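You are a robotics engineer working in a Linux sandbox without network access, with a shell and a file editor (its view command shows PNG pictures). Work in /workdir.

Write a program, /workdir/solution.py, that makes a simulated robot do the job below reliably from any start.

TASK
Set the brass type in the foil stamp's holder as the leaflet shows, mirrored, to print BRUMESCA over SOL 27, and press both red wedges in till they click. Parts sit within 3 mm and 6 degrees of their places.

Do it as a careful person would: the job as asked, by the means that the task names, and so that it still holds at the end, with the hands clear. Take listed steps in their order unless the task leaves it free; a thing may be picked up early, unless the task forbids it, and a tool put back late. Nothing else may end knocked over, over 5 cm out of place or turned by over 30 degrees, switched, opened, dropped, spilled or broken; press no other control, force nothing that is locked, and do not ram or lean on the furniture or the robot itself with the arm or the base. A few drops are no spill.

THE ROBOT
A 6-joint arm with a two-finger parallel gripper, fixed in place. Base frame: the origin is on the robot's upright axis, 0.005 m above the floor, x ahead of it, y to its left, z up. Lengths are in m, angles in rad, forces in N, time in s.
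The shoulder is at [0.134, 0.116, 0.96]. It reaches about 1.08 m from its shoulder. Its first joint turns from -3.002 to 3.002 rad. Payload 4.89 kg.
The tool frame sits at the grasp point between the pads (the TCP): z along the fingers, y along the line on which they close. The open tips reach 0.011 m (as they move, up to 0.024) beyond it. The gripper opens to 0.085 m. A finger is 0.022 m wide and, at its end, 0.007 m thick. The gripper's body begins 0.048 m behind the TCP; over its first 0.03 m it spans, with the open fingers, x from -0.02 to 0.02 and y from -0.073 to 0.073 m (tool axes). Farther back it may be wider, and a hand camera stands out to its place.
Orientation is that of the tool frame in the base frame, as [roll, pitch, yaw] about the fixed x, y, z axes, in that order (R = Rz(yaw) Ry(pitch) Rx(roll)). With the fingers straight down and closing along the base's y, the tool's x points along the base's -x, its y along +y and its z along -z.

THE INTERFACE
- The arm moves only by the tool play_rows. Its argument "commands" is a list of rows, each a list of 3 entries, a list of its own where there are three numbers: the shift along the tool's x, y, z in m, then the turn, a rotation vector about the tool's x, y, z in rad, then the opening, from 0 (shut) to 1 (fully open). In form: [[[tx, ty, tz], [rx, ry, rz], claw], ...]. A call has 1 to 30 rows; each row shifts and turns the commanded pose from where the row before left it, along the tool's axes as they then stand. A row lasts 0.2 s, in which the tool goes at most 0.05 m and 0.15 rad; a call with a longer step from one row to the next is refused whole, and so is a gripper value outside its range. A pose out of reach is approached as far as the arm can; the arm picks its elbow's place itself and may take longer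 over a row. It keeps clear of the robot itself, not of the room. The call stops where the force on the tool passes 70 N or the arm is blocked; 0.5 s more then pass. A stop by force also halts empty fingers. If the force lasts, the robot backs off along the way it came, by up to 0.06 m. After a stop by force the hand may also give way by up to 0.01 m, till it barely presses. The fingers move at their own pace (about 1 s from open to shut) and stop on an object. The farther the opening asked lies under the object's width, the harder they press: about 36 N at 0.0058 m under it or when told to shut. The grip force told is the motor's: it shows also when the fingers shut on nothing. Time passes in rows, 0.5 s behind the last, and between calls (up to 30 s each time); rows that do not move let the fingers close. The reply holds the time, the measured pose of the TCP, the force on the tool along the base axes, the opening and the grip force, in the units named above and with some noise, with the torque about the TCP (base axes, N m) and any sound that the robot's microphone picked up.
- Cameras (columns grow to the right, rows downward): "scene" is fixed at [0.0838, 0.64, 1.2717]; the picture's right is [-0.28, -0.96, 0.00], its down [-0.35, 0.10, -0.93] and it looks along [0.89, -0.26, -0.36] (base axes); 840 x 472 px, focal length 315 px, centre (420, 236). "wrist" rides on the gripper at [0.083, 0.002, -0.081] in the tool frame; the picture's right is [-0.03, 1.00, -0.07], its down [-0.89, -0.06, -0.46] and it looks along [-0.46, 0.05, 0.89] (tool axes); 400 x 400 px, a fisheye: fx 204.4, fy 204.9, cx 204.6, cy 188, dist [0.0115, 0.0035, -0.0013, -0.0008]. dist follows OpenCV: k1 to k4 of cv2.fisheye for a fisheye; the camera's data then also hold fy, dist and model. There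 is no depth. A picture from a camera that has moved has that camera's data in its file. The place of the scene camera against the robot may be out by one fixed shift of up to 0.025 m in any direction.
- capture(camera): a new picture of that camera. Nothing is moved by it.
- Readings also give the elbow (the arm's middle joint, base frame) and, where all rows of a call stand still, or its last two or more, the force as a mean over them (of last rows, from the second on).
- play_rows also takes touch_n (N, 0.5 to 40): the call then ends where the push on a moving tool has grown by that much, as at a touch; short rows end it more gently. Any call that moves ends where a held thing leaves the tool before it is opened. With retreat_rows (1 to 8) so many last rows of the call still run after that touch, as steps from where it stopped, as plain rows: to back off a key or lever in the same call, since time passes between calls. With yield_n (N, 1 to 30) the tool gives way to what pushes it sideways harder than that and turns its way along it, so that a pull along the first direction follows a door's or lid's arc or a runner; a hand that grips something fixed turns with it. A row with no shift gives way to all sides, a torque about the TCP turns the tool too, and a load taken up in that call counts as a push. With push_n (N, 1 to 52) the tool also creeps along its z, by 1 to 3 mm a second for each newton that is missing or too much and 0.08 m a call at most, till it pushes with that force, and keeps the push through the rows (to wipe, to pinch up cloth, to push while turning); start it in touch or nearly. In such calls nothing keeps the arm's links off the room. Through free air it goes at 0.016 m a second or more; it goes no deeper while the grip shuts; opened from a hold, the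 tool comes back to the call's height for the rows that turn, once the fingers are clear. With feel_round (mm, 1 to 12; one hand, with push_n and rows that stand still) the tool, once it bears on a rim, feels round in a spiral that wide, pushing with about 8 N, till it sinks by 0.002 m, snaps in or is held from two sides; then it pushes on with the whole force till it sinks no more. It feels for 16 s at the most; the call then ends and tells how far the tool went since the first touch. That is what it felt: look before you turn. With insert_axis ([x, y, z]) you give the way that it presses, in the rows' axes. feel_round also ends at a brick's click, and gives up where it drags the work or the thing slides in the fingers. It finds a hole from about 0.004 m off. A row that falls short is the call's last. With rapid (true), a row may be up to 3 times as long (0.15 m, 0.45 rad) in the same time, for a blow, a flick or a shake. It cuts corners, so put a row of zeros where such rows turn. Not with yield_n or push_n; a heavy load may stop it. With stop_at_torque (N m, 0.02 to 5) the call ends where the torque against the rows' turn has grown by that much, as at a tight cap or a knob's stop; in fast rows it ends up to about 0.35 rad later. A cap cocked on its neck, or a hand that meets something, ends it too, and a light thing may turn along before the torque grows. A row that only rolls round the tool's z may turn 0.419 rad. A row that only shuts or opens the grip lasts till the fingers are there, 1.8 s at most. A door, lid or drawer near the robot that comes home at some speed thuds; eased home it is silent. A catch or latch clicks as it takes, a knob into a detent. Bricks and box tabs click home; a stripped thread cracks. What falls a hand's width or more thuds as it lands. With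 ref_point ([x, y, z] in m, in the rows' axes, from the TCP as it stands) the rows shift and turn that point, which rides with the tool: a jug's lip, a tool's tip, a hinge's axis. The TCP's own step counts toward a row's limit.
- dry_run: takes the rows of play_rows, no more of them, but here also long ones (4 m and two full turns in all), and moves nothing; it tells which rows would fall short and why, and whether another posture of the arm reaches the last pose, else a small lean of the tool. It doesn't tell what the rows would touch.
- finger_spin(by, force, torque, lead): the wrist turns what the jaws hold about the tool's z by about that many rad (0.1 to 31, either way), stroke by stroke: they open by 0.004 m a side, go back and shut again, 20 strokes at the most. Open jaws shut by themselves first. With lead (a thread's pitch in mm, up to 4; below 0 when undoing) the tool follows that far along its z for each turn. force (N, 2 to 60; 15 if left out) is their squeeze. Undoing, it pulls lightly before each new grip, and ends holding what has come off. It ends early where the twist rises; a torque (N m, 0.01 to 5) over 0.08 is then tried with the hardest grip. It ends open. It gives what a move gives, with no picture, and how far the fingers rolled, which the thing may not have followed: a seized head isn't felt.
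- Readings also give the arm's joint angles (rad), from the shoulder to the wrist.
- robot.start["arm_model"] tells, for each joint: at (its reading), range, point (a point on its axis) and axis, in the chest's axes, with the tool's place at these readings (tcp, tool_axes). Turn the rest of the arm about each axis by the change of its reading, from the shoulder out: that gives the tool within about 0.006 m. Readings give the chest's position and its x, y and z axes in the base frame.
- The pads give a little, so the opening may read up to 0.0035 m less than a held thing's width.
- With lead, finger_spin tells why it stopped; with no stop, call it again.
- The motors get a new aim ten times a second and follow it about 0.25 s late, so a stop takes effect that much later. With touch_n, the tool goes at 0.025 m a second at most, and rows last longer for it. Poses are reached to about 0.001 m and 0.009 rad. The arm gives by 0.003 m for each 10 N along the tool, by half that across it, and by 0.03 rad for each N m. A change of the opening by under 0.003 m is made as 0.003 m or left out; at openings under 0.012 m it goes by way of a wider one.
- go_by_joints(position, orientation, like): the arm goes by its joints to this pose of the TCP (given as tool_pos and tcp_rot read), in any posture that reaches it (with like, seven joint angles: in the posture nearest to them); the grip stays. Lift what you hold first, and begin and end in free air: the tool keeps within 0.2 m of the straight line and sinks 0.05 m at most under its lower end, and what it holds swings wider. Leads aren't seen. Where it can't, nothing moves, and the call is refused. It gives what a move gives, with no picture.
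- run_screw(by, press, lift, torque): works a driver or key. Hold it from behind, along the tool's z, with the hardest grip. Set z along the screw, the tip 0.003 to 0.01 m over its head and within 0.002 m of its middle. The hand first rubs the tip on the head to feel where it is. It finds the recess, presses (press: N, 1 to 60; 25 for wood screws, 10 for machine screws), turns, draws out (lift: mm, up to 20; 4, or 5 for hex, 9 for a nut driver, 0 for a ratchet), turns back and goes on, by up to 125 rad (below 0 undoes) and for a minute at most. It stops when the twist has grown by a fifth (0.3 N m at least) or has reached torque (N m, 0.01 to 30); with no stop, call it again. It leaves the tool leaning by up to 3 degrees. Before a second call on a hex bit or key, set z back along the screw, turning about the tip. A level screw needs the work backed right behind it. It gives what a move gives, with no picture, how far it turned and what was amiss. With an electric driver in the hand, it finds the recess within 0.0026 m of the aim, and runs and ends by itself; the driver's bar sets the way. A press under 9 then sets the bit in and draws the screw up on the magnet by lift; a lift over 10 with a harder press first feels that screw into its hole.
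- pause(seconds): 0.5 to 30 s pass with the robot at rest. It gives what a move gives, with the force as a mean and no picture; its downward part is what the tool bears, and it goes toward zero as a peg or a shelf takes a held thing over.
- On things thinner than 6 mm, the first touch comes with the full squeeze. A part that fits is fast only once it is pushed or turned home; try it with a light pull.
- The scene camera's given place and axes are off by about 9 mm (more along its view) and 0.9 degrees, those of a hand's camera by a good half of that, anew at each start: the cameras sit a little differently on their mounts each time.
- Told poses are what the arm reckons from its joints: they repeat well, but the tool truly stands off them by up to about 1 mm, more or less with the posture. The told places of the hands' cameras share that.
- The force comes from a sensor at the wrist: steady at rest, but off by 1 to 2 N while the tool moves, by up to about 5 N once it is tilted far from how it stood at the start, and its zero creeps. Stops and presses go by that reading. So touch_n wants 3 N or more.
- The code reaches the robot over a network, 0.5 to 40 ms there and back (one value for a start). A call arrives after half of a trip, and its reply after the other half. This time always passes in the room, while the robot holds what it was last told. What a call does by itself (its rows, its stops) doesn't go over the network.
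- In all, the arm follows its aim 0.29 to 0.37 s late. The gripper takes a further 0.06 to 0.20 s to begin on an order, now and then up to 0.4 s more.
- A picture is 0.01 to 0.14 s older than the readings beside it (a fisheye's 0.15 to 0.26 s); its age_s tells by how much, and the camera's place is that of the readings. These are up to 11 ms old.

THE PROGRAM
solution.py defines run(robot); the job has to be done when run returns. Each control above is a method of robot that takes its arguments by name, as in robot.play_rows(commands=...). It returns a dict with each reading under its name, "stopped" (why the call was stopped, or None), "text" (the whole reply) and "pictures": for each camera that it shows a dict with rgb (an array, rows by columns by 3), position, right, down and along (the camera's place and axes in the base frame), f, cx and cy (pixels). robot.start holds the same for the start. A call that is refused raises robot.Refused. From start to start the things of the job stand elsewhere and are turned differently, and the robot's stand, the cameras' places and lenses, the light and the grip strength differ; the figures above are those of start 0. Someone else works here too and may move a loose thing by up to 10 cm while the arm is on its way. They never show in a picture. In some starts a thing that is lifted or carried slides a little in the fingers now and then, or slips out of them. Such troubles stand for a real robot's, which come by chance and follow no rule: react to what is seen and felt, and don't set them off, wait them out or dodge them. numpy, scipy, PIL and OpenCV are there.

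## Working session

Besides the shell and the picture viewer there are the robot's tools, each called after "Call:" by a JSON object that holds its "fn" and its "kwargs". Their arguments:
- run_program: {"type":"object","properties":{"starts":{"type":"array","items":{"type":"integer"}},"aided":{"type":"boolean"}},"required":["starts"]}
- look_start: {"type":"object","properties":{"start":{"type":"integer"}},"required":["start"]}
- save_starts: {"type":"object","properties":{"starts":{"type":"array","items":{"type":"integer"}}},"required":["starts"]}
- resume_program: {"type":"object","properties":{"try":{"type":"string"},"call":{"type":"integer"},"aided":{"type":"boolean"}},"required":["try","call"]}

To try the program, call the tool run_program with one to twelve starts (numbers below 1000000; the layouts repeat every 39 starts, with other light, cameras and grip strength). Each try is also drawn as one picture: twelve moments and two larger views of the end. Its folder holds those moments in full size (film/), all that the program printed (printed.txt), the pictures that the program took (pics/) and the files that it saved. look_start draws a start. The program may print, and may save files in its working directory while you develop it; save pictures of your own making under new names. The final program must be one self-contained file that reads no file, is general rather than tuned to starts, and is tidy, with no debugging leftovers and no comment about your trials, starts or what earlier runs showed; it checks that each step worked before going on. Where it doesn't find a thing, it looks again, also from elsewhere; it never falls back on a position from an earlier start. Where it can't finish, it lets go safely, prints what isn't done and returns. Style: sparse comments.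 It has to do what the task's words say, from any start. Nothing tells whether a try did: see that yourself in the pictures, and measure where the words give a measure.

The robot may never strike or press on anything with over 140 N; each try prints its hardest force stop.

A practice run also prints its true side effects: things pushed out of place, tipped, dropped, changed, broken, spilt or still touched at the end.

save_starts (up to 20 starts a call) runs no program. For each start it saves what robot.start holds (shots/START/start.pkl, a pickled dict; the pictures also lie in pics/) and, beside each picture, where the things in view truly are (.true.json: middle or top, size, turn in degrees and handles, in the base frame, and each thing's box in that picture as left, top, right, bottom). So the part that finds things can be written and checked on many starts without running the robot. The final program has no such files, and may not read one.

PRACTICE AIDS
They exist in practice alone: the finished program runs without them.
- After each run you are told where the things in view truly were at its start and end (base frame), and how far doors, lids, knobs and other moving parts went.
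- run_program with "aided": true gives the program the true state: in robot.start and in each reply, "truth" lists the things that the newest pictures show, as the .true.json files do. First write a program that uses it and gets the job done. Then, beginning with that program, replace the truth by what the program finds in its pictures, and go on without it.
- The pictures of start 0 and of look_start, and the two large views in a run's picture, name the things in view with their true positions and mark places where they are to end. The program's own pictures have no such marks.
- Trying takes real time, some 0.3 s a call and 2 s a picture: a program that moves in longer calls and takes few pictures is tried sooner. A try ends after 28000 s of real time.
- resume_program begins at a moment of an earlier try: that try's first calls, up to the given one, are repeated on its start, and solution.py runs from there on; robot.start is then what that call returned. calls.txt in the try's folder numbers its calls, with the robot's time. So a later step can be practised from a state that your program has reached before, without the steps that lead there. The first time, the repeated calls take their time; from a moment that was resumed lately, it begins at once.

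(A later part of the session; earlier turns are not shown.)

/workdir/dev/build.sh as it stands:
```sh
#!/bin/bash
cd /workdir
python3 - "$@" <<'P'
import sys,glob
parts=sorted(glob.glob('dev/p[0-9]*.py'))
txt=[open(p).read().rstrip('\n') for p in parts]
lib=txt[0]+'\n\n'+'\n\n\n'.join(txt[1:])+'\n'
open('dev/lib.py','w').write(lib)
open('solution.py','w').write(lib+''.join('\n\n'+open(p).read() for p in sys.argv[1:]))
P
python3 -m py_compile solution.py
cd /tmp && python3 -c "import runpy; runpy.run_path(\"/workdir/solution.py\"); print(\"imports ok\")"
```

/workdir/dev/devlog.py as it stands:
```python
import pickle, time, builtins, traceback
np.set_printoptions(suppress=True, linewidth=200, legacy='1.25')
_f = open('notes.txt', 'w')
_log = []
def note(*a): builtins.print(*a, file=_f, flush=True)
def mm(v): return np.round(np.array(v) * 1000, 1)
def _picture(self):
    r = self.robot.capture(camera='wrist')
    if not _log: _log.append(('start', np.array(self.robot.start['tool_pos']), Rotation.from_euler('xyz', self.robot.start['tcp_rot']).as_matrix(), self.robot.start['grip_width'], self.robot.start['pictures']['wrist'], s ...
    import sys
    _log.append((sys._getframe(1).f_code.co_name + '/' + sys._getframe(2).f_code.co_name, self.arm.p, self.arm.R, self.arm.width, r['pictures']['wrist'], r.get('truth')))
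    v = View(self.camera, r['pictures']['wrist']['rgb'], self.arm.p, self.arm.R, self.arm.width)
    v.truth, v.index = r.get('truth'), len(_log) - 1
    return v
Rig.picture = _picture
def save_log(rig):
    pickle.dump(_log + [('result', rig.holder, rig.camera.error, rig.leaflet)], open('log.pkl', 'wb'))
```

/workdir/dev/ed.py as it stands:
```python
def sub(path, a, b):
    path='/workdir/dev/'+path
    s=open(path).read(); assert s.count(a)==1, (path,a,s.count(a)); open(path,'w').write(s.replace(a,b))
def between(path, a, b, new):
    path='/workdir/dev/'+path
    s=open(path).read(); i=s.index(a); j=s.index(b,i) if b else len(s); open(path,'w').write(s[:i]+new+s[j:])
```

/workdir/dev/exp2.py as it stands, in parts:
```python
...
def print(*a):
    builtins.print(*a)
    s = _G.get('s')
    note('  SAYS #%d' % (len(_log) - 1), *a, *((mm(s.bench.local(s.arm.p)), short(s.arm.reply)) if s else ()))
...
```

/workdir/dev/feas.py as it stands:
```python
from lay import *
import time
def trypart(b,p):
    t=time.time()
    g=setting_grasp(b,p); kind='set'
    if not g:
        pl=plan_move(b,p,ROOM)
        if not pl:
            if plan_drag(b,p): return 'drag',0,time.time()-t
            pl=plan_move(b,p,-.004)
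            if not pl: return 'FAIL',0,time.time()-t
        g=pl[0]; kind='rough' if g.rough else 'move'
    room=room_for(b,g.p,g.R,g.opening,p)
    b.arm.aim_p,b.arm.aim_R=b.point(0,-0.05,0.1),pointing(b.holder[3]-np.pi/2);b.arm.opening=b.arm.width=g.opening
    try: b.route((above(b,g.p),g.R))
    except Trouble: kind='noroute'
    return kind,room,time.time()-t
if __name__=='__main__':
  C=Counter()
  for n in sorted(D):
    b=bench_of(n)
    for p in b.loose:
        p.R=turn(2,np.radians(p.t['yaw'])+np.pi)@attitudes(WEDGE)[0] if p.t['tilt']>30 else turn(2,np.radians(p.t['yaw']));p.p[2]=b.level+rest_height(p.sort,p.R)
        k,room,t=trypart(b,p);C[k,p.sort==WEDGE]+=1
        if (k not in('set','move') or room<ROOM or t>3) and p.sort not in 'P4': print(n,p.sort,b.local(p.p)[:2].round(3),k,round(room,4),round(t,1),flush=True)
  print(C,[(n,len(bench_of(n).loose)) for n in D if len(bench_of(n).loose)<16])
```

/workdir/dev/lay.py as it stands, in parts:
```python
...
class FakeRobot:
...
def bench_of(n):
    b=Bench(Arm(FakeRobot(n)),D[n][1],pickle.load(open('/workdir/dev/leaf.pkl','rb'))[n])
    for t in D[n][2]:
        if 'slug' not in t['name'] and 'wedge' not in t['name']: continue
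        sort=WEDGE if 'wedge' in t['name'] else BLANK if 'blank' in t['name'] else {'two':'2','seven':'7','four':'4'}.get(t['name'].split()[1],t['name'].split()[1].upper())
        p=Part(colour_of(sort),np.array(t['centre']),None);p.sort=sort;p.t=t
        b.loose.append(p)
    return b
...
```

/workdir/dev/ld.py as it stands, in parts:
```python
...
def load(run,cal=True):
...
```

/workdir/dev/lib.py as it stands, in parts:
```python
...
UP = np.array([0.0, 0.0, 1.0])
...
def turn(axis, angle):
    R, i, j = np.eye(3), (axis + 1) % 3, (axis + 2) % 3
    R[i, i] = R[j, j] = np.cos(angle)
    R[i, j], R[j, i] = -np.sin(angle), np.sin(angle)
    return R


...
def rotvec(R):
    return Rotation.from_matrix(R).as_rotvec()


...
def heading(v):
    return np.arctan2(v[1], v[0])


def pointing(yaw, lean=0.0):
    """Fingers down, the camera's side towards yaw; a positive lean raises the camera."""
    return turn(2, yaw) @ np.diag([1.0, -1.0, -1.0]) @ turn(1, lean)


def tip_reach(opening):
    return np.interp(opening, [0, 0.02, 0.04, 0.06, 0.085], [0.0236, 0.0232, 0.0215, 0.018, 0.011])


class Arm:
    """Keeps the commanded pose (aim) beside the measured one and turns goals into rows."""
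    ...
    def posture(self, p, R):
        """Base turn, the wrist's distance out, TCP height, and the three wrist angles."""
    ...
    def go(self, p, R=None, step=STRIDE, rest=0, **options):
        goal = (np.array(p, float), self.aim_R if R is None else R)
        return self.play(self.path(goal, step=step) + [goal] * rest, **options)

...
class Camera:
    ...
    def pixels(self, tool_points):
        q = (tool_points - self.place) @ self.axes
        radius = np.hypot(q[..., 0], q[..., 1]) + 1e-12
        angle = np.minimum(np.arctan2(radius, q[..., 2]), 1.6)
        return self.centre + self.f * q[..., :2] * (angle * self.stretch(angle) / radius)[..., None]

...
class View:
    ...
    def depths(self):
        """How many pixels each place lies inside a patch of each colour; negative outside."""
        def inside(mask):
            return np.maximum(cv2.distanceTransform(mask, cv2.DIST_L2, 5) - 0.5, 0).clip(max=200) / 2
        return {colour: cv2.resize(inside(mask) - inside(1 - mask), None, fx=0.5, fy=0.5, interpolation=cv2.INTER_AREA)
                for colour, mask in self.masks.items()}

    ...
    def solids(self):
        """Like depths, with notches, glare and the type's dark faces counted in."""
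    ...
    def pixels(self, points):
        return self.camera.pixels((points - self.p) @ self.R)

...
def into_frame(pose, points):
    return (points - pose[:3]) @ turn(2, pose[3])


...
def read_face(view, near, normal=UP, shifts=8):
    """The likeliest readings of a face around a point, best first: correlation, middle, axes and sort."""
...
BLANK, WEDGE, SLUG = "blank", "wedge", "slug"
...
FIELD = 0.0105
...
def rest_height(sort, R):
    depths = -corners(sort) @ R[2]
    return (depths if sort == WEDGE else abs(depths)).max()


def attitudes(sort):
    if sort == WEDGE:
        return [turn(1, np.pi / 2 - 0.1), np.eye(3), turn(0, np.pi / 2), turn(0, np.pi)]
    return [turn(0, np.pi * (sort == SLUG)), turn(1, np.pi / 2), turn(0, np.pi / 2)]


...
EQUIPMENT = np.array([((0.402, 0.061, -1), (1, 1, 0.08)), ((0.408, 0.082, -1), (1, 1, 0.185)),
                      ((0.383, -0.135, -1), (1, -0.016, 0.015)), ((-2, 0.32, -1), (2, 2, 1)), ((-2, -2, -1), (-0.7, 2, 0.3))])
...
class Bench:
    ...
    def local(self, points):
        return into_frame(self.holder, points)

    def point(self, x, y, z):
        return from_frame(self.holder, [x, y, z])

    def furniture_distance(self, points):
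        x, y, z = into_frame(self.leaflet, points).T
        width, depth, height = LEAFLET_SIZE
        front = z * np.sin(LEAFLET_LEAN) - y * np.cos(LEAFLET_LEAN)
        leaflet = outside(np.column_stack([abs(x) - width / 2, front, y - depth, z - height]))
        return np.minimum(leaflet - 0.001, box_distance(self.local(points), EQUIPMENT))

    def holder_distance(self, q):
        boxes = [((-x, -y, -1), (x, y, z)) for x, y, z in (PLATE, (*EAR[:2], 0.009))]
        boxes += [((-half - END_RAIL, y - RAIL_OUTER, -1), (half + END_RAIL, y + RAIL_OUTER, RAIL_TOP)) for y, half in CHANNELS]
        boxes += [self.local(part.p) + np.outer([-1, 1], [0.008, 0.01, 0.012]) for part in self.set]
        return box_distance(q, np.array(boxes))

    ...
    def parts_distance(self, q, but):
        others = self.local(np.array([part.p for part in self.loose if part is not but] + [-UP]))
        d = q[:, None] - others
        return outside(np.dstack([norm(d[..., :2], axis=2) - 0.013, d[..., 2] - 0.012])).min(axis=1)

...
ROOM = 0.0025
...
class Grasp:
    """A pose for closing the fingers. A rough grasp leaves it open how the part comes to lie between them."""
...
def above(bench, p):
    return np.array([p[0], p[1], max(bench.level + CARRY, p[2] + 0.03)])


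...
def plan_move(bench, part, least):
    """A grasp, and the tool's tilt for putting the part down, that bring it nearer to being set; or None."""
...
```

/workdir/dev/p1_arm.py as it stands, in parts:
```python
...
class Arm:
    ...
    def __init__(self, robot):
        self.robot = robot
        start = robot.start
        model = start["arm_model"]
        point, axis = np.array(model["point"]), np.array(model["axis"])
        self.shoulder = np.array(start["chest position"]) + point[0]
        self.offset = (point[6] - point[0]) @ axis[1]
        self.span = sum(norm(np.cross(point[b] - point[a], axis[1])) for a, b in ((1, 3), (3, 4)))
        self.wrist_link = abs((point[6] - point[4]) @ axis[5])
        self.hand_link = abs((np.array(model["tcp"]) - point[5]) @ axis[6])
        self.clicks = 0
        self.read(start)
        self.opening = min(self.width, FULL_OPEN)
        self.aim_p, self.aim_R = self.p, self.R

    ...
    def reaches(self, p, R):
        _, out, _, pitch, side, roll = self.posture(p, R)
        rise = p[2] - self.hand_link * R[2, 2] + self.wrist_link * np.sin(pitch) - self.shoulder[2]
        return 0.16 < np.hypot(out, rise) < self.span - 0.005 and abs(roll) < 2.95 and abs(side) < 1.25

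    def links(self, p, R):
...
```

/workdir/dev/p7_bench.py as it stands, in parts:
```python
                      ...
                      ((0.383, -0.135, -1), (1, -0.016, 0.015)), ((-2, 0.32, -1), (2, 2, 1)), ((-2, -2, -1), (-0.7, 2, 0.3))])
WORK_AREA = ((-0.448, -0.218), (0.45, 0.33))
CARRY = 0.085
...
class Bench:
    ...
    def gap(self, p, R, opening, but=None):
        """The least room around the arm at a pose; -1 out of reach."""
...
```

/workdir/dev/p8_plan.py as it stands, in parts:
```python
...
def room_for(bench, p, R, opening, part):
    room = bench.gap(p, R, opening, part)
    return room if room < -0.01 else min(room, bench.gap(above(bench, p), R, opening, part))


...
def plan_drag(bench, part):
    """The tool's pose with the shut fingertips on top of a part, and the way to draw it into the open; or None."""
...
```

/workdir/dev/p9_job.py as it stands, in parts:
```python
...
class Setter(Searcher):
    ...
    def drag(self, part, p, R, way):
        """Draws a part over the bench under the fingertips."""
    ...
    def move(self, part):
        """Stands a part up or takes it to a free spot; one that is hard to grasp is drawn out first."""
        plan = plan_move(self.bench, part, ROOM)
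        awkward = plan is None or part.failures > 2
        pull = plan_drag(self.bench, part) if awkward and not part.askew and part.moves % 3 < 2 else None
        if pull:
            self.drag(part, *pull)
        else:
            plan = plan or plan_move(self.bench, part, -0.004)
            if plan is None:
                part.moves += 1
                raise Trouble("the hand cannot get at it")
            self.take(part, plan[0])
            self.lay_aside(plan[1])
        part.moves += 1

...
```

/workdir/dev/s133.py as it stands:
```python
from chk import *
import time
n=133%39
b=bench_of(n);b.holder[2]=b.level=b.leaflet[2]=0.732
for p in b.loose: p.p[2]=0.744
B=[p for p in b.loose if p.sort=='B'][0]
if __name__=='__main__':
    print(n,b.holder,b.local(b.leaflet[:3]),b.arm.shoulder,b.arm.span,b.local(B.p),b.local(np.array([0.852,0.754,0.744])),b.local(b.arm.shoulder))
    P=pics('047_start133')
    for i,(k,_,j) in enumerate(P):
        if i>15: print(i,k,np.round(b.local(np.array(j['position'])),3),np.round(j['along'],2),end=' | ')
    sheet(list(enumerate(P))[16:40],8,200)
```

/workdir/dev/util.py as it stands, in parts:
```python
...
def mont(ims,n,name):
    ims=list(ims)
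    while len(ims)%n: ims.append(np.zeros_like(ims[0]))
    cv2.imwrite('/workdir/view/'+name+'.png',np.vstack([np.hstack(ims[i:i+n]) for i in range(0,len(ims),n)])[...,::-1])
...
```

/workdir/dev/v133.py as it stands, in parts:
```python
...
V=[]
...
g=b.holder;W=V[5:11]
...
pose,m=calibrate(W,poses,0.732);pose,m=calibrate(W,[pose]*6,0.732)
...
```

View /workdir/view/a.png

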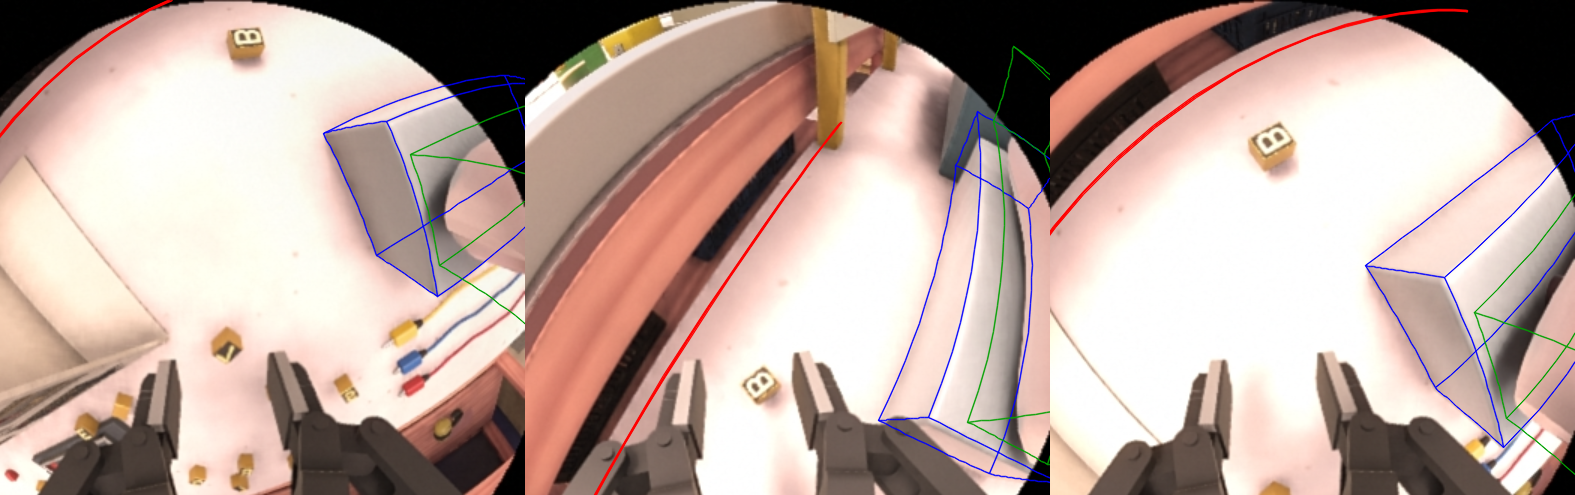

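```bash
cd /workdir/dev; cat > t133.py <<'E'
from v133 import *
import lib
from feas import trypart
b.holder=pose;b.axes=turn(2,pose[3])
NEW=np.array([((0.402, 0.061, -1), (1, 0.172, 0.08)), ((0.408, 0.082, -1), (1, 0.16, 0.185)), ((0.62, 0.061, -1), (1, 1, 0.185)),
                      ((0.383, -0.135, -1), (1, -0.016, 0.015)), ((-2, 0.32, -1), (2, 2, 1)), ((-2, -2, -1), (-0.7, 2, 0.3))])
for E in (EQUIPMENT,NEW):
  lib.EQUIPMENT=E
  for i in (30,32):
    sc,m,R,so=read_face(V[i],b.point(0.395,0.254,0.012+FIELD),shifts=10)[0]
    B.p,B.R=m-FIELD*UP,R
    print(i,so,round(sc,2),b.local(B.p).round(4),np.degrees(heading(R[:,0])).round(),trypart(b,B))
    pl=plan_move(b,B,ROOM) or plan_move(b,B,-0.004)
    if pl: g=pl[0];print('  ',b.arm.posture(g.p,g.R).round(2),'skew',g.skew,g.rough,g.width,(g.p+tip_reach(g.width)*g.R[:,2]-B.p).round(4),np.degrees(np.arccos(-g.R[2,2])))
E
../py t133.py
```

```text
30 2 0.47 [0.3904 0.2494 0.012 ] 65.0 ('FAIL', 0, 4.430081367492676)
32 B 0.95 [0.3957 0.2578 0.012 ] -101.0 ('FAIL', 0, 4.273845195770264)
30 2 0.47 [0.3904 0.2494 0.012 ] 65.0 ('rough', 0.00021912935837938713, 5.5386803150177)
   [ 0.64  0.8   0.76 -1.01 -0.   -2.94] skew -0.39 -0.17 0.02 [0.     0.     0.0068] 57.82454523042856
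32 B 0.95 [0.3957 0.2578 0.012 ] -101.0 ('FAIL', 0, 3.793316125869751)
```

```bash
cd /workdir/dev; ../py - <<'E'
from ed import *
between('p7_bench.py','# In the holder','WORK_AREA','''# In the holder's frame: the heated last, its control, its leads, all that stands behind and left of the bench; then its top.
EQUIPMENT = np.array([((0.402, 0.061, -1), (1, 0.172, 0.08)), ((0.408, 0.082, -1), (1, 0.16, 0.185)),
                      ((0.62, 0.061, -1), (1, 1, 0.185)), ((0.383, -0.135, -1), (1, -0.016, 0.015)),
                      ((-2, 0.32, -1), (2, 2, 1)), ((-2, -2, -1), (-0.7, 2, 0.3))])
''')
E
./build.sh; cat > u133.py <<'E'
from s133 import *
B.p=np.array([0.852,0.754,0.744]);B.R=turn(2,np.radians(-101))
a=b.arm;print(a.span,a.wrist_link,a.hand_link,a.offset,np.degrees(heading(B.p-a.shoulder)))
yaws=np.arange(0,100,5)
print('    ',*['%4d'%y for y in yaws])
for lean in (0.6,0.7,0.8,0.9,1.0,1.1,1.2):
    row=[]
    for y in yaws:
        g=Grasp(B.p+0.002*UP,pointing(np.radians(y),lean),0.02)
        g1,g2=b.gap(g.p,g.R,0.036,B),b.gap(above(b,g.p),g.R,0.036,B)
        row.append('   x' if g1==-1 else '   ^' if g2==-1 else '%4d'%(1000*min(g1,g2)))
    print('%.2f'%lean,*row)
E
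../py u133.py
```

```text
imports ok
0.8169597592858695 0.10005246000000001 0.24208026 0.13397695 43.580775255541894
        0    5   10   15   20   25   30   35   40   45   50   55   60   65   70   75   80   85   90   95
0.60    x    x    x    x    x    x    x    x    x    x    x    x    x    x    x    x    x    x    x    x
0.70    x    x    x    x    x    x    x    x    x    x    x    x    x    x    x    x    x    x    x    x
0.80    x    x    x    x    x    x    x    x    x    x    x    x    x    x    x    x    x    x    x    x
0.90    x    x    x    x    x    x    x    x    x    x    x    x    x    x    x    x    x    x    x    x
1.00    x    x    x    x    x    x    x    x    x    x    x    x    x    x    x    x    x    x    x    x
1.10    x    x    x    x    x    x    x    x    x    x    x    x    x    x    x    x    x    x    x    x
1.20    x    x    x    x    x    x    x    x    x    x    x    x    x    x    x    x    x    x    x    x
```

```bash
cd /workdir/dev; cat > u133.py <<'E'
from s133 import *
B.p=np.array([0.852,0.754,0.744]);B.R=turn(2,np.radians(-101))
a=b.arm;print(a.robot.start['arm_model']['range'])
yaws=np.arange(10,80,5)
print('         ',*['%4d'%y for y in yaws])
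for roll in (0.2,-0.2,1.57,-1.57):
  for lean in (0.8,0.9,1.0,1.1,1.2):
    row=[]
    for y in yaws:
        g=Grasp(B.p+0.012*UP,pointing(np.radians(y),lean)@turn(2,roll),0.0)
        g1,g2=b.gap(g.p,g.R,0.0,B),b.gap(above(b,g.p),g.R,0.0,B)
        row.append('   x' if g1==-1 else '   ^' if g2==-1 else '%4d'%(1000*min(g1,g2)))
    print('%5.2f %.1f'%(roll,lean),*row)
E
../py u133.py
```

```text
[[-2.96706, 2.96706], [-1.65806, 1.95477], [0.0, 0.0], [0.03491, 2.86234], [-1.15192, 4.76475], [-2.96706, 2.96706], [-3.05433, 3.05433]]
            10   15   20   25   30   35   40   45   50   55   60   65   70   75
 0.20 0.8    x    x    x    x    x    x    x    x    x    x    x    x    x    x
 0.20 0.9    x    x    x    x    x    x    x    x    x    x    x    x    x    x
 0.20 1.0    x    x    x    x    x    x    x    x    x    x    x    x    x    x
 0.20 1.1    x    x    x    x    x    x    x    x    x    x    x    x    x    x
 0.20 1.2    x    x    x    x    x    x    x    x    x    x    x    x    x    x
-0.20 0.8    x    x    x    x    x    x    x    x    x    x    x    x    x    x
-0.20 0.9    x    x    x    x    x    x    x    x    x    x    x    x    x    x
-0.20 1.0    x    x    x    x    x    x    x    x    x    x    x    x    x    x
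-0.20 1.1    x    x    x    x    x    x    x    x    x    x    x    x    x    x
-0.20 1.2    x    x    x    x    x    x    x    x    x    x    x    x    x    x
 1.57 0.8    x    x    x    x    x    x    x    x    x    x    x    x    x    x
 1.57 0.9    x    x    x    x    x    x    x    x    x    x    x    x    x    x
 1.57 1.0    x    x    x    x    x    x    x    x    x    x    x    x    x    x
 1.57 1.1    x    x    x    x    x    x    x    x    x    x    x    x    x    x
 1.57 1.2    x    x    x    x    x    x    x    x    x    x    x    x    x    x
-1.57 0.8    x    x    x    x    x    x    x    x    x    x    x    x    x    x
-1.57 0.9    x    x    x    x    x    x    x    x    x    x    x    x    x    x
-1.57 1.0    x    x    x    x    x    x    x    x    x    x    x    x    x    x
-1.57 1.1    x    x    x    x    x    x    x    x    x    x    x    x    x    x
-1.57 1.2    x    x    x    x    x    x    x    x    x    x    x    x    x    x
```

```bash
cd /workdir/dev; nproc; cat > mc.py <<'E'
from feas import *
from multiprocessing import Pool
def one(n):
    b=bench_of(n);rng=np.random.default_rng(n);out=[]
    for p in b.loose:
        if p.sort in 'P4': continue
        p0=p.p.copy()
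        for k in range(8):
            for _ in range(50):
                p.p=p0+turn(2,rng.uniform(0,6.28))[:,0]*rng.uniform(0.05,0.1);q=b.local(p.p[None])
                if b.furniture_distance(p.p[None])[0]>0.02 and b.holder_distance(q)[0]>0.02 and b.parts_distance(q,p)[0]>0.02 and q[0,0]>-0.425 and q[0,1]>-0.195: break
            else: continue
            y=rng.uniform(0,6.28)
            p.R=turn(2,y)@attitudes(WEDGE)[0] if p.t['tilt']>30 else turn(2,y);p.p[2]=b.level+rest_height(p.sort,p.R)
            kind,room,t=trypart(b,p);out.append((n,p.sort,q[0],norm((p.p-b.arm.shoulder)[:2]),kind,room,t,p.R))
        p.p=p0
    return out
if __name__=='__main__':
    with Pool() as P: R=sum(P.map(one,sorted(D),1),[])
    pickle.dump(R,open('mc.pkl','wb'))
    print(len(D),len(R),Counter((r[4],r[1]==WEDGE) for r in R))
    for r in R:
        if r[4] in('FAIL','noroute') or r[3]>1.04 or r[2][0]>0.43: print(r[0],r[1],r[2][:2].round(3),round(r[3],3),r[4],end=' | ')
E
OMP_NUM_THREADS=1 OPENBLAS_NUM_THREADS=1 timeout 570 ../py mc.py
```

```text
2
19 2399 Counter({('set', False): 1794, ('move', False): 304, ('move', True): 281, ('FAIL', False): 7, ('rough', False): 6, ('rough', True): 3, ('FAIL', True): 3, ('noroute', True): 1})
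0 S [0.276 0.199] 1.113 FAIL | 0 S [0.351 0.141] 1.112 FAIL | 0 S [0.359 0.066] 1.06 move | 0 S [0.349 0.189] 1.148 FAIL | 0 S [0.353 0.059] 1.051 move | 0 S [0.353 0.102] 1.084 rough | 0 S [0.367 0.052] 1.055 move | 0 blank [0.392 0.021] 1.051 move | 4 wedge [-0.333  0.108] 0.677 noroute | 6 U [0.339 0.155] 1.083 rough | 6 U [0.329 0.135] 1.061 move | 6 U [0.422 0.036] 1.043 move | 6 L [0.323 0.139] 1.061 move | 6 L [0.349 0.176] 1.106 FAIL | 6 L [0.267 0.216] 1.096 FAIL | 9 wedge [0.312 0.23 ] 1.082 move | 9 wedge [0.282 0.252] 1.081 FAIL | 9 wedge [0.333 0.178] 1.056 move | 9 wedge [0.294 0.278] 1.109 FAIL | 9 wedge [0.266 0.28 ] 1.094 FAIL | 15 R [0.466 0.022] 0.911 move | 16 B [0.42  0.201] 1.067 FAIL | 16 B [0.308 0.259] 1.042 move | 18 E [0.369 0.182] 1.109 FAIL | 18 E [0.442 0.034] 1.054 move | 18 E [0.35  0.165] 1.085 rough | 18 E [0.345 0.152] 1.071 move | 18 E [0.314 0.185] 1.078 move | 
```

```bash
cd /workdir/dev; ../py - <<'E'
from ed import *
between('p8_plan.py','    for (_, way), lean, roll, yaw in product',None,'''    for early, (_, way), lean, roll, yaw in product((0.06, 0.1), sorted(ways, key=lambda way: way[0])[:4], (0, 0.4, -0.4, 0.8, 1.02),
                                                    (0, np.pi / 2, -np.pi / 2), np.arange(32) * np.pi / 16):
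        R = pointing(yaw, lean) @ turn(2, roll)
        p = top + early * way * SIGN - R @ tips[tips @ R[2] < (tips @ R[2]).min() + 1e-4].mean(axis=0)
        if all(room_for(bench, p + t * way, R, 0.0, part) >= 2 * ROOM for t in (0, 0.5, 1)):
            return p, R, way
    return None
''')
E
sed -n '/^def plan_drag/,$p' final_v2.py | head -22 | tail -9; grep -h DRAG ../runs/*/notes.txt | cut -c1-150 | tail -12
```

```text
                                             (0, np.pi / 2, -np.pi / 2), np.arange(32) * np.pi / 16):
        R = pointing(yaw, lean) @ turn(2, roll)
        p = top - 0.06 * way - R @ tips[tips @ R[2] < (tips @ R[2]).min() + 1e-4].mean(axis=0)
        if all(room_for(bench, p + t * way, R, 0.0, part) >= 2 * ROOM for t in (0, 0.5, 1)):
            return p, R, way
    return None


LINES = ([*"BRUMESCA", WEDGE], [*"SOL", BLANK, *"27", WEDGE])
  DRAG [-0.87  0.38  0.78  0.19  0.35 -1.06] [ 8.  59.5  0. ] [ -39.7 -117.2   12. ]
  DRAG [ 0.54  0.78  0.78 -0.6   0.56  2.23] [  7.2 -59.6   0. ] [257.9 149.2   6.9]
  DRAG [ 0.87  0.5   0.77 -0.    0.    2.27] [54.1 26.   0. ] [-24.5 -78.6   8. ]
  DRAG [ 0.54  0.79  0.78 -0.61  0.56  2.23] [  6.5 -59.6   0. ] [258.6 146.3   8.2]
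  DRAG [ 0.54  0.79  0.77 -0.6   0.56  2.23] [  6.9 -59.6   0. ] [257.6 148.3   8.2]
  DRAG [ 0.54  0.79  0.79 -0.6   0.56  2.23] [  7.1 -59.6   0. ] [258.6 150.1   8.2]
```

```bash
cd /workdir/dev; ../py - <<'E'
from ed import *
between('p8_plan.py','    for early, (_, way)',None,'''    ways = [way for _, way in sorted(ways, key=lambda way: way[0])[:4]]
    leans, rolls, yaws = (0, 0.4, -0.4, 0.8, 1.02), (0, np.pi / 2, -np.pi / 2), np.arange(64) * np.pi / 32
    for ahead, way, lean, roll, yaw in product((-0.06, 0.02, 0.1), ways, leans, rolls, yaws):
        R = pointing(yaw, lean) @ turn(2, roll)
        p = top + ahead * way - R @ tips[tips @ R[2] < (tips @ R[2]).min() + 1e-4].mean(axis=0)
        if all(room_for(bench, p + t * way, R, 0.0, part) >= 2 * ROOM for t in (0, 0.5, 1)):
            return p, R, way
    return None
''')
sub('p9_job.py','awkward = plan is None or part.failures > 2','awkward = plan is None or part.failures > 2 or (plan[0].rough and plan[0].R[2, 2] > -0.72)')
sub('p7_bench.py','(0.45, 0.33))','(0.5, 0.33))')
E
./build.sh; cat > t133.py <<'E'
from v133 import *
from feas import trypart
b.holder=pose;b.axes=turn(2,pose[3])
for i in (30,31,32):
    sc,m,R,so=max((read_face(V[i],b.point(x,y,0.012+FIELD),shifts=10)[0] for x,y in product((0.38,0.39,0.4),(0.24,0.25,0.26))),key=lambda r:r[0])
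    B.p,B.R=m-FIELD*UP,R
    print(i,so,round(sc,2),b.local(B.p).round(4),norm((B.p-b.arm.shoulder)[:2]).round(4),np.degrees(heading(R[:,0])).round(),trypart(b,B))
    d=plan_drag(b,B)
    if d: print('   drag',b.arm.posture(*d[:2]).round(2),(d[2]@b.axes).round(3),((d[0]+tip_reach(0)*d[1][:,2]-B.p)@b.axes).round(4))
E
../py t133.py
```

```text
imports ok
30 B 0.9 [0.3847 0.2517 0.012 ] 1.0813 -118.0 ('rough', 0.005790539926416961, 1.5898058414459229)
31 B 0.9 [0.3846 0.2518 0.012 ] 1.0813 -117.0 ('rough', 0.00613030614711374, 1.576897144317627)
32 B 0.95 [0.3957 0.2578 0.012 ] 1.0929 -101.0 ('FAIL', 0, 4.933486461639404)
```

```bash
cd /workdir/dev; cat > t133.py <<'E'
from v133 import *
import lib, final_v2
b.holder=pose;b.axes=turn(2,pose[3])
B.p,B.R=b.point(0.3847,0.2517,0.012),turn(2,np.radians(-117.5))
u=(B.p-b.arm.shoulder)*[1,1,0];u/=norm(u)
for E in (final_v2.EQUIPMENT,EQUIPMENT):
    lib.EQUIPMENT=E
    pl=plan_move(b,B,ROOM) or plan_move(b,B,-0.004)
    if pl: g=pl[0];d=g.p+tip_reach(g.width)*g.R[:,2]-B.p;print(b.arm.posture(g.p,g.R).round(2),'skew',g.skew,g.rough,g.width,(d@u).round(4),d[2].round(4),np.degrees(np.arccos(-g.R[2,2])))
print(b.arm.posture(V[31].p,V[31].R).round(2), Arm(FakeRobot(133)).shoulder, Arm(FakeRobot(133)).span)
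E
../py t133.py
```

```text
[ 0.64  0.8   0.77 -0.91 -0.    2.92] skew -0.585 0.17 0.02 0.0 0.0091 52.21868675134326
[ 0.64  0.8   0.77 -0.91 -0.    2.92] skew -0.585 0.17 0.02 0.0 0.0091 52.21868675134326
[ 0.64  0.8   0.82 -0.91 -0.01  2.92] [ 0.06   -0.0001  0.9599] 0.8169209977085998
```

```bash
cd /workdir; cat > dev/exp11.py <<'E'
def run(robot):
    arm = Arm(robot)
    arm.opening = 0.0
    def at(margin, roll, z=0.86, pitch=-1.0):
        p, R = arm.pose([0.64, 0.7, z, pitch, 0, roll])
        rise = p[2] - arm.hand_link * R[2, 2] + arm.wrist_link * np.sin(pitch) - arm.shoulder[2]
        return arm.pose([0.64, np.sqrt((arm.span - margin) ** 2 - rise ** 2), z, pitch, 0, roll])
    arm.go(*at(0.3, 2.9, 1.0))
    for m, r, z in ((0.02, 2.9, .86), (0.005, 2.95, .86), (0.003, 3.0, .86), (0.002, 3.02, .86), (0.001, 3.04, .86), (0.0, 3.0, .86), (-0.002, 3.0, .86), (0.0015, 3.0, .82), (0.05, 2.9, .86)):
        p, R = at(m, r, z)
        s = arm.go(p, R, step=0.01)
        print(m, r, s, np.round(1000 * (arm.p - p), 1), np.round(norm(rotvec(arm.R.T @ R)), 3), np.array(arm.reply['joint angles'])[[3, 6]], arm.reply['time_s'], arm.reply['stopped'], 'reach' in arm.reply['text'])
E
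dev/build.sh dev/exp11.py
```

```text
imports ok
```

Call:
{"fn": "run_program", "kwargs": {"starts": [133], "aided": true}}

```text
start 133: the program ran to its end; ended at 24 s after 11 calls; force stops 0; side effects: none; picture: runs/049_start133/film.png
truly, at the start (base frame, m): letter b slug middle [0.781, 0.672, 0.744], turned -121.0 degrees; letter r slug middle [0.583, 0.424, 0.744], turned -49.0 degrees; letter u slug middle [0.442, 0.455, 0.744], turned 102.0 degrees; letter m slug middle [0.633, 0.377, 0.744], turned -60.0 degrees; letter e slug middle [0.497, 0.603, 0.744], turned 168.0 degrees; letter s slug middle [0.421, 0.413, 0.744], turned 109.0 degrees; letter c slug middle [0.52, 0.447, 0.744], turned 109.0 degrees; letter a slug middle [0.312, 0.501, 0.744], turned 53.0 degrees; letter s slug middle [0.74, 0.455, 0.744], turned -2.0 degrees; letter o slug middle [0.25, 0.56, 0.744], turned -117.0 degrees; letter l slug middle [0.546, 0.389, 0.744], turned -2.0 degrees; blank slug middle [0.558, 0.595, 0.741], turned 116.0 degrees; figure two slug middle [0.274, 0.406, 0.744], turned 43.0 degrees; figure seven slug middle [0.686, 0.584, 0.744], turned 98.0 degrees; locking wedge middle [0.197, 0.474, 0.74], turned 163.0 degrees; locking wedge middle [0.208, 0.615, 0.74], turned 76.0 degrees
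truly, at the end (base frame, m): letter b slug middle [0.781, 0.672, 0.744], turned -121.0 degrees; letter r slug middle [0.583, 0.424, 0.744], turned -49.0 degrees; letter u slug middle [0.442, 0.455, 0.744], turned 102.0 degrees; letter m slug middle [0.633, 0.377, 0.744], turned -60.0 degrees; letter e slug middle [0.497, 0.603, 0.744], turned 168.0 degrees; letter s slug middle [0.421, 0.413, 0.744], turned 109.0 degrees; letter c slug middle [0.52, 0.447, 0.744], turned 109.0 degrees; letter a slug middle [0.312, 0.501, 0.744], turned 53.0 degrees; letter s slug middle [0.74, 0.455, 0.744], turned -2.0 degrees; letter o slug middle [0.25, 0.56, 0.744], turned -117.0 degrees; letter l slug middle [0.546, 0.389, 0.744], turned -2.0 degrees; blank slug middle [0.558, 0.595, 0.741], turned 116.0 degrees; figure two slug middle [0.274, 0.406, 0.744], turned 43.0 degrees; locking wedge middle [0.197, 0.474, 0.74], turned 163.0 degrees; locking wedge middle [0.208, 0.615, 0.74], turned 76.0 degrees; figure four slug middle [0.689, 0.509, 0.744], turned -148.0 degrees
0.02 2.9 False [-0.1  1.5 -0.6] 0.004 [ 0.435 -2.896] 14.0 None False
0.005 2.95 False [-0.5  1.  -0.9] 0.004 [ 0.208 -2.948] 15.1 None False
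0.003 3.0 False [-0.2  1.3 -0.3] 0.004 [ 0.15  -2.997] 16.0 None False
0.002 3.02 False [-0.4  1.2 -0.1] 0.004 [ 0.108 -3.019] 17.0 None False
0.001 3.04 False [-0.6  1.5 -0.6] 0.005 [ 0.049 -3.037] 18.0 None False
0.0 3.0 False [-1.4  0.7 -0.9] 0.003 [ 0.07  -3.002] 19.0 None False
-0.002 3.0 False [-3.  -0.5 -0.9] 0.003 [ 0.07  -3.002] 19.9 None False
0.0015 3.0 False [-2.7 -0.6  0.2] 0.003 [ 0.195 -3.002] 21.5 None False
0.05 2.9 False [-3.  -1.4 -0.5] 0.004 [ 0.724 -2.902] 23.6 None False
```

```bash
cd /workdir/dev; ../py - <<'E'
from ed import *
sub('p1_arm.py','''        return 0.16 < np.hypot(out, rise) < self.span - 0.005 and abs(roll) < 2.95 and abs(side) < 1.25
''','''        spare, most_roll = (0.001, 3.03) if self.stretching else (0.005, 2.95)
        return 0.16 < np.hypot(out, rise) < self.span - spare and abs(roll) < most_roll and abs(side) < 1.25
''')
sub('p1_arm.py','''        self.clicks = 0
''','''        self.clicks, self.stretching = 0, False
''')
between('p9_job.py','        plan = plan_move(self.bench, part, ROOM)','            if plan is None:\n                part.moves','''        arm, bench, pull = self.arm, self.bench, None
        arm.stretching = False
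        plan = plan_move(bench, part, ROOM)
        if plan is None or part.failures > 2 or (plan[0].rough and plan[0].R[2, 2] > -0.72):
            arm.stretching = True
            pull = plan_drag(bench, part) if not part.askew and part.moves % 3 < 2 else None
            plan = None if pull else plan_move(bench, part, -0.004)
        if pull:
            self.drag(part, *pull)
        else:
''')
E
./build.sh dev/devlog.py dev/exp2.py; sed -n '/    def move(/,/def clear_holder/p' p9_job.py; cat > t133.py <<'E'
from s133 import *
for xy,yaw in (((0.3847,0.2517),-117.5),((0.3957,0.2578),-101)):
  B.p,B.R=b.point(*xy,0.012),turn(2,np.radians(yaw))
  u=(B.p-b.arm.shoulder)*[1,1,0];u/=norm(u);b.arm.stretching=True
  t=time.time();pl=plan_move(b,B,-0.004)
  if pl: g=pl[0];d=g.p+tip_reach(g.width)*g.R[:,2]-B.p;print(b.arm.posture(g.p,g.R).round(2),'skew',g.skew,g.rough,g.width,(d@u).round(4),d[2].round(4))
  d=plan_drag(b,B)
  if d: print('   drag',b.arm.posture(*d[:2]).round(2),(d[2]@b.axes).round(3),((d[0]+tip_reach(0)*d[1][:,2]-B.p)@b.axes).round(4))
  print(time.time()-t)
E
../py t133.py
```

```text
imports ok
    def move(self, part):
        """Stands a part up or takes it to a free spot; one that is hard to grasp is drawn out first."""
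        arm, bench, pull = self.arm, self.bench, None
        arm.stretching = False
        plan = plan_move(bench, part, ROOM)
        if plan is None or part.failures > 2 or (plan[0].rough and plan[0].R[2, 2] > -0.72):
            arm.stretching = True
            pull = plan_drag(bench, part) if not part.askew and part.moves % 3 < 2 else None
            plan = None if pull else plan_move(bench, part, -0.004)
        if pull:
            self.drag(part, *pull)
        else:
            if plan is None:
                part.moves += 1
                raise Trouble("the hand cannot get at it")
            self.take(part, plan[0])
            self.lay_aside(plan[1])
        part.moves += 1

    def clear_holder(self):
[ 0.64  0.8   0.76 -0.91 -0.    2.92] skew -0.585 0.17 0.02 0.0019 0.0031
2.4461355209350586
2.759294271469116
```

Call:
{"fn": "resume_program", "kwargs": {"try": "047_start133", "call": 56, "aided": true}}

```text
start 133: the program ran to its end; ended at 1317 s after 645 calls; force stops 0; side effects: none; picture: runs/050_start133/film.png
truly, at the start (base frame, m): letter b slug middle [0.781, 0.672, 0.744], turned -121.0 degrees; letter r slug middle [0.583, 0.424, 0.744], turned -49.0 degrees; letter u slug middle [0.442, 0.455, 0.744], turned 102.0 degrees; letter m slug middle [0.633, 0.377, 0.744], turned -60.0 degrees; letter e slug middle [0.497, 0.603, 0.744], turned 168.0 degrees; letter s slug middle [0.421, 0.413, 0.744], turned 109.0 degrees; letter c slug middle [0.52, 0.447, 0.744], turned 109.0 degrees; letter a slug middle [0.312, 0.501, 0.744], turned 53.0 degrees; letter s slug middle [0.74, 0.455, 0.744], turned -2.0 degrees; letter o slug middle [0.25, 0.56, 0.744], turned -117.0 degrees; letter l slug middle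 [0.546, 0.389, 0.744], turned -2.0 degrees; blank slug middle [0.558, 0.595, 0.741], turned 116.0 degrees; figure two slug middle [0.274, 0.406, 0.744], turned 43.0 degrees; figure seven slug middle [0.686, 0.584, 0.744], turned 98.0 degrees; locking wedge middle [0.197, 0.474, 0.74], turned 163.0 degrees; locking wedge middle [0.208, 0.615, 0.74], turned 76.0 degrees
truly, at the end (base frame, m): letter b slug middle [0.834, 0.735, 0.74], turned 62.0 degrees; letter r slug middle [0.583, 0.424, 0.744], turned -49.0 degrees; letter u slug middle [0.442, 0.455, 0.744], turned 102.0 degrees; letter m slug middle [0.633, 0.377, 0.744], turned -60.0 degrees; letter e slug middle [0.497, 0.603, 0.744], turned 168.0 degrees; letter s slug middle [0.421, 0.413, 0.744], turned 109.0 degrees; letter c slug middle [0.52, 0.447, 0.744], turned 109.0 degrees; letter a slug middle [0.312, 0.501, 0.744], turned 53.0 degrees; letter s slug middle [0.74, 0.455, 0.744], turned -2.0 degrees; letter o slug middle [0.25, 0.56, 0.744], turned -117.0 degrees; letter l slug middle [0.546, 0.389, 0.744], turned -2.0 degrees; blank slug middle [0.604, 0.558, 0.741], turned 26.0 degrees; figure two slug middle [0.274, 0.406, 0.744], turned 43.0 degrees; figure seven slug middle [0.686, 0.584, 0.744], turned 98.0 degrees; locking wedge middle [0.197, 0.474, 0.74], turned 163.0 degrees; locking wedge middle [0.208, 0.615, 0.74], turned 76.0 degrees
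B: it is not to be seen
B: it is not to be seen
B: it is not to be seen
Not done: it is not to be seen.
Still to set: B, R, U, M, E, S, C, A, wedge, S, O, L, blank, 2, 7, wedge
Wedges still to press: 2
```

```bash
cd /workdir; head -24 runs/050_start133/notes.txt | cut -c1-170; grep -c "letter b" runs/050_start133/notes.txt
```

```text
holder [ 0.4241  0.5514  0.7321 -0.1332] [ 0.0008 -0.0022  0.0041 -0.0108 -0.0047 -0.0009] [ 6. 94.  0.]
  SURVEY #16 (-0.02, 0.21) 17
== 0 B 182.2
  inspect #19 blank  [126.2  61.2   9. ] [0. 0. 1.] [('blank slug', [-0.7, 0.3, 0.1], 0)] 17
  inspect #20 S  [  14.6 -137.8   12. ] [0. 0. 1.] [('letter s slug', [-0.7, -0.1, 0.1], 0)] 17
  SURVEY #26 (0.04, 0.19) 18
  inspect #27 B  [384.9 252.   12. ] [0. 0. 1.] [('letter b slug', [-1.0, 0.0, 0.1], 0)] 18
  DRAG [ 0.59  0.81  0.78 -0.78  0.21 -1.36] [-15.4 -58.    0. ] [368.8 193.2  12. ]
== 0 B 253.9
  inspect #29 None  [368.8 193.2  12. ] [0. 0. 1.] [] 17
  inspect #30 S  [326.2 -53.3  12. ] [0. 0. 1.] [('letter s slug', [0.4, 0.2, 0.1], 0)] 17
  inspect #33 blank  [126.6  61.5   9. ] [0. 0. 1.] [('blank slug', [-0.3, 0.5, 0.1], 0)] 17
  SURVEY #39 (0.04, 0.19) 18
  inspect #42 blank  [126.4  61.6   9. ] [0. 0. 1.] [('blank slug', [-0.5, 0.7, 0.1], 0)] 18
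  inspect #43 None  [380.4 235.9  12. ] None [('letter b slug', [-1.5, -0.3, 4.1], 90)] 17
  inspect #44 E  [65.3 61.  12. ] [0. 0. 1.] [('letter e slug', [-0.0, 0.3, 0.1], 0)] 17
  inspect #45 R  [ 173.6 -104.7   12. ] [0. 0. 1.] [('letter r slug', [-0.8, 0.6, 0.1], 0)] 17
  SURVEY #51 (-0.06, 0.18) 17
  inspect #54 blank  [126.1  61.7   9. ] [0. 0. 1.] [('blank slug', [-0.7, 0.9, 0.1], 0)] 18
  take [ 0.75  0.56  0.76 -0.46 -0.13 -0.26]  skew 0.0 w 16.0 16.0 room 4.1 grip 19.5
== 0 B 374.2
  inspect #59 blank  [174.4  33.6  10. ] [0. 1. 0.] [('blank slug', [-0.6, 0.6, 0.1], 90)] 17
  SURVEY #65 (0.04, 0.19) 18
  inspect #66 None  [380.8 236.   12. ] None [('letter b slug', [-1.1, -0.2, 4.1], 90)] 17
15
```

```bash
cd /workdir/dev; grep "letter b" ../runs/050_start133/notes.txt | cut -c1-60 | tr '\n' ';'; ../py - <<'E'
from chk import *
V,pose=load('050_start133');p=np.array([0.834,0.735,0.74]);ims=[];m=[]
for i in (34,43,46,60,66):
    v=V[i];u=v.pixels(p).astype(int);print(i,into_frame(pose,v.eye).round(3),u)
    def crop(a): return cv2.resize(cv2.getRectSubPix(a.astype(np.uint8),(90,90),tuple(map(float,u))),(240,240))
    ims.append(crop(v.rgb));m.append(crop(np.dstack([v.depths['brass']>0,v.solids['brass']>0,v.grey>238])*255))
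mont(ims+m,5,'a')
E
```

```text
  inspect #27 B  [384.9 252.   12. ] [0. 0. 1.] [('letter b ;  inspect #43 None  [380.4 235.9  12. ] None [('letter b slu;  inspect #66 None  [380.8 236.   12. ] None [('letter b slu;  inspect #89 None  [380.9 235.5  12. ] None [('letter b slu;  inspect #113 None  [380.5 236.3  12. ] None [('letter b sl;  inspect #134 None  [378.7 230.5  12. ] None [('letter b sl;  inspect #164 slug  [381.5 237.4   8. ] [-1.  0.  0.] [('le;  inspect #167 None  [379.5 236.4  12. ] None [('letter b sl;  inspect #174 None  [379.8 235.5  12. ] None [('letter b sl;  inspect #206 None  [377.9 234.6  12. ] None [('letter b sl;  inspect #217 None  [380.9 236.   12. ] None [('letter b sl;  inspect #238 None  [382.2 237.7  12. ] None [('letter b sl;  inspect #244 slug  [381.8 237.4   8. ] [-1.  0.  0.] [('le;  inspect #253 None  [381.1 236.   12. ] None [('letter b sl;  inspect #285 None  [377.4 233.7  12. ] None [('letter b sl;34 [0.312 0.19  0.201] [222  41]
43 [0.363 0.217 0.163] [193 136]
46 [0.312 0.089 0.191] [173 -21]
60 [0.311 0.19  0.202] [222  41]
66 [0.364 0.217 0.163] [194 138]
```

View /workdir/view/a.png

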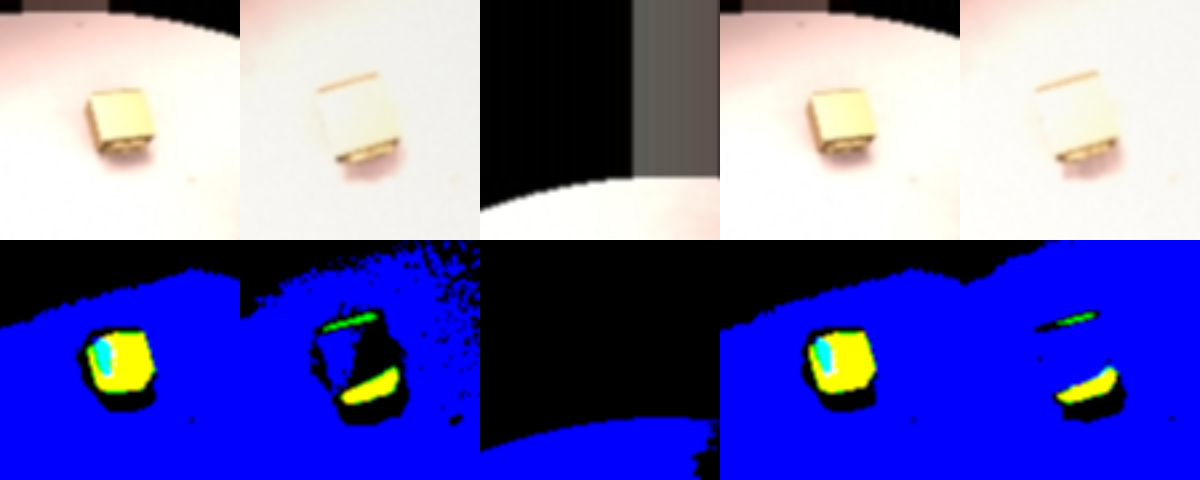

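```bash
cd /workdir; grep -A4 "inspect #164\|inspect #244" runs/050_start133/notes.txt | cut -c1-140; grep -n "" runs/050_start133/calls.txt | sed -n '1,2p'; cd dev; ../py - <<'E'
from chk import *
L=pickle.load(open('/workdir/runs/050_start133/log.pkl','rb'));pose=L[-1][1]
for i in (27,28,29,160,161,162,163,164,165,166,167,244,245,246):
    t=[t for t in L[i][5] or [] if 'letter b' in t['name']]
    print(i,L[i][0],into_frame(pose,L[i][1]).round(3),t and (into_frame(pose,np.array(t[0]['centre'])).round(4),t[0]['yaw'],t[0]['tilt']))
E
```

```text
  inspect #164 slug  [381.5 237.4   8. ] [-1.  0.  0.] [('letter b slug', [-0.2, 1.0, 0.1], 90)] 18
  DRAG [ 0.6   0.81  0.77 -0.79  0.13 -3.01] [-51.9 -30.1   0. ] [329.9 207.6   8. ]
== 0 B 834.5
  inspect #166 None  [329.9 207.6   8. ] [-1.  0.  0.] [] 18
  inspect #167 None  [379.5 236.4  12. ] None [('letter b slug', [-2.3, 0.3, 4.1], 90)] 17
--
  inspect #244 slug  [381.8 237.4   8. ] [-1.  0.  0.] [('letter b slug', [0.0, 1.0, 0.1], 90)] 18
  DRAG [ 0.6   0.81  0.77 -0.79  0.13 -3.01] [-36.4 -47.7   0. ] [346.4 188.6   8. ]
== 0 B 1148.0
  inspect #246 None  [346.4 188.6   8. ] [-1.  0.  0.] [] 17
  SURVEY #252 (0.04, 0.19) 18
1:1 2.1 s play_rows
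2:2 2.2 s capture
27 look/look_at [0.358 0.201 0.068] (array([0.3858, 0.252 , 0.0119]), -118.0, 0)
28 look/sight [0.381 0.234 0.085] (array([0.3858, 0.252 , 0.0119]), -118.0, 0)
29 look/look_at [0.337 0.144 0.069] (array([0.3819, 0.2364, 0.0079]), 62.0, 90)
160 look/look_at [0.307 0.076 0.068] (array([0.3819, 0.2364, 0.0079]), 62.0, 90)
161 look/look_at [0.316 0.187 0.068] (array([0.3819, 0.2364, 0.0079]), 62.0, 90)
162 look/look_at [0.306 0.192 0.068] (array([0.3819, 0.2364, 0.0079]), 62.0, 90)
163 look/look_at [0.317 0.072 0.068] (array([0.3819, 0.2364, 0.0079]), 62.0, 90)
164 look/look_at [0.307 0.191 0.067] (array([0.3819, 0.2364, 0.0079]), 62.0, 90)
165 look/sight [0.382 0.231 0.085] (array([0.3819, 0.2364, 0.0079]), 62.0, 90)
166 look/look_at [0.324 0.151 0.069] (array([0.3819, 0.2364, 0.0079]), 62.0, 90)
167 look/look_at [0.335 0.168 0.07 ] (array([0.3819, 0.2364, 0.0079]), 62.0, 90)
244 look/look_at [0.307 0.192 0.067] (array([0.3819, 0.2364, 0.0079]), 62.0, 90)
245 look/sight [0.38  0.233 0.084] (array([0.3819, 0.2364, 0.0079]), 62.0, 90)
246 look/look_at [0.312 0.142 0.067] (array([0.3819, 0.2364, 0.0079]), 62.0, 90)
```

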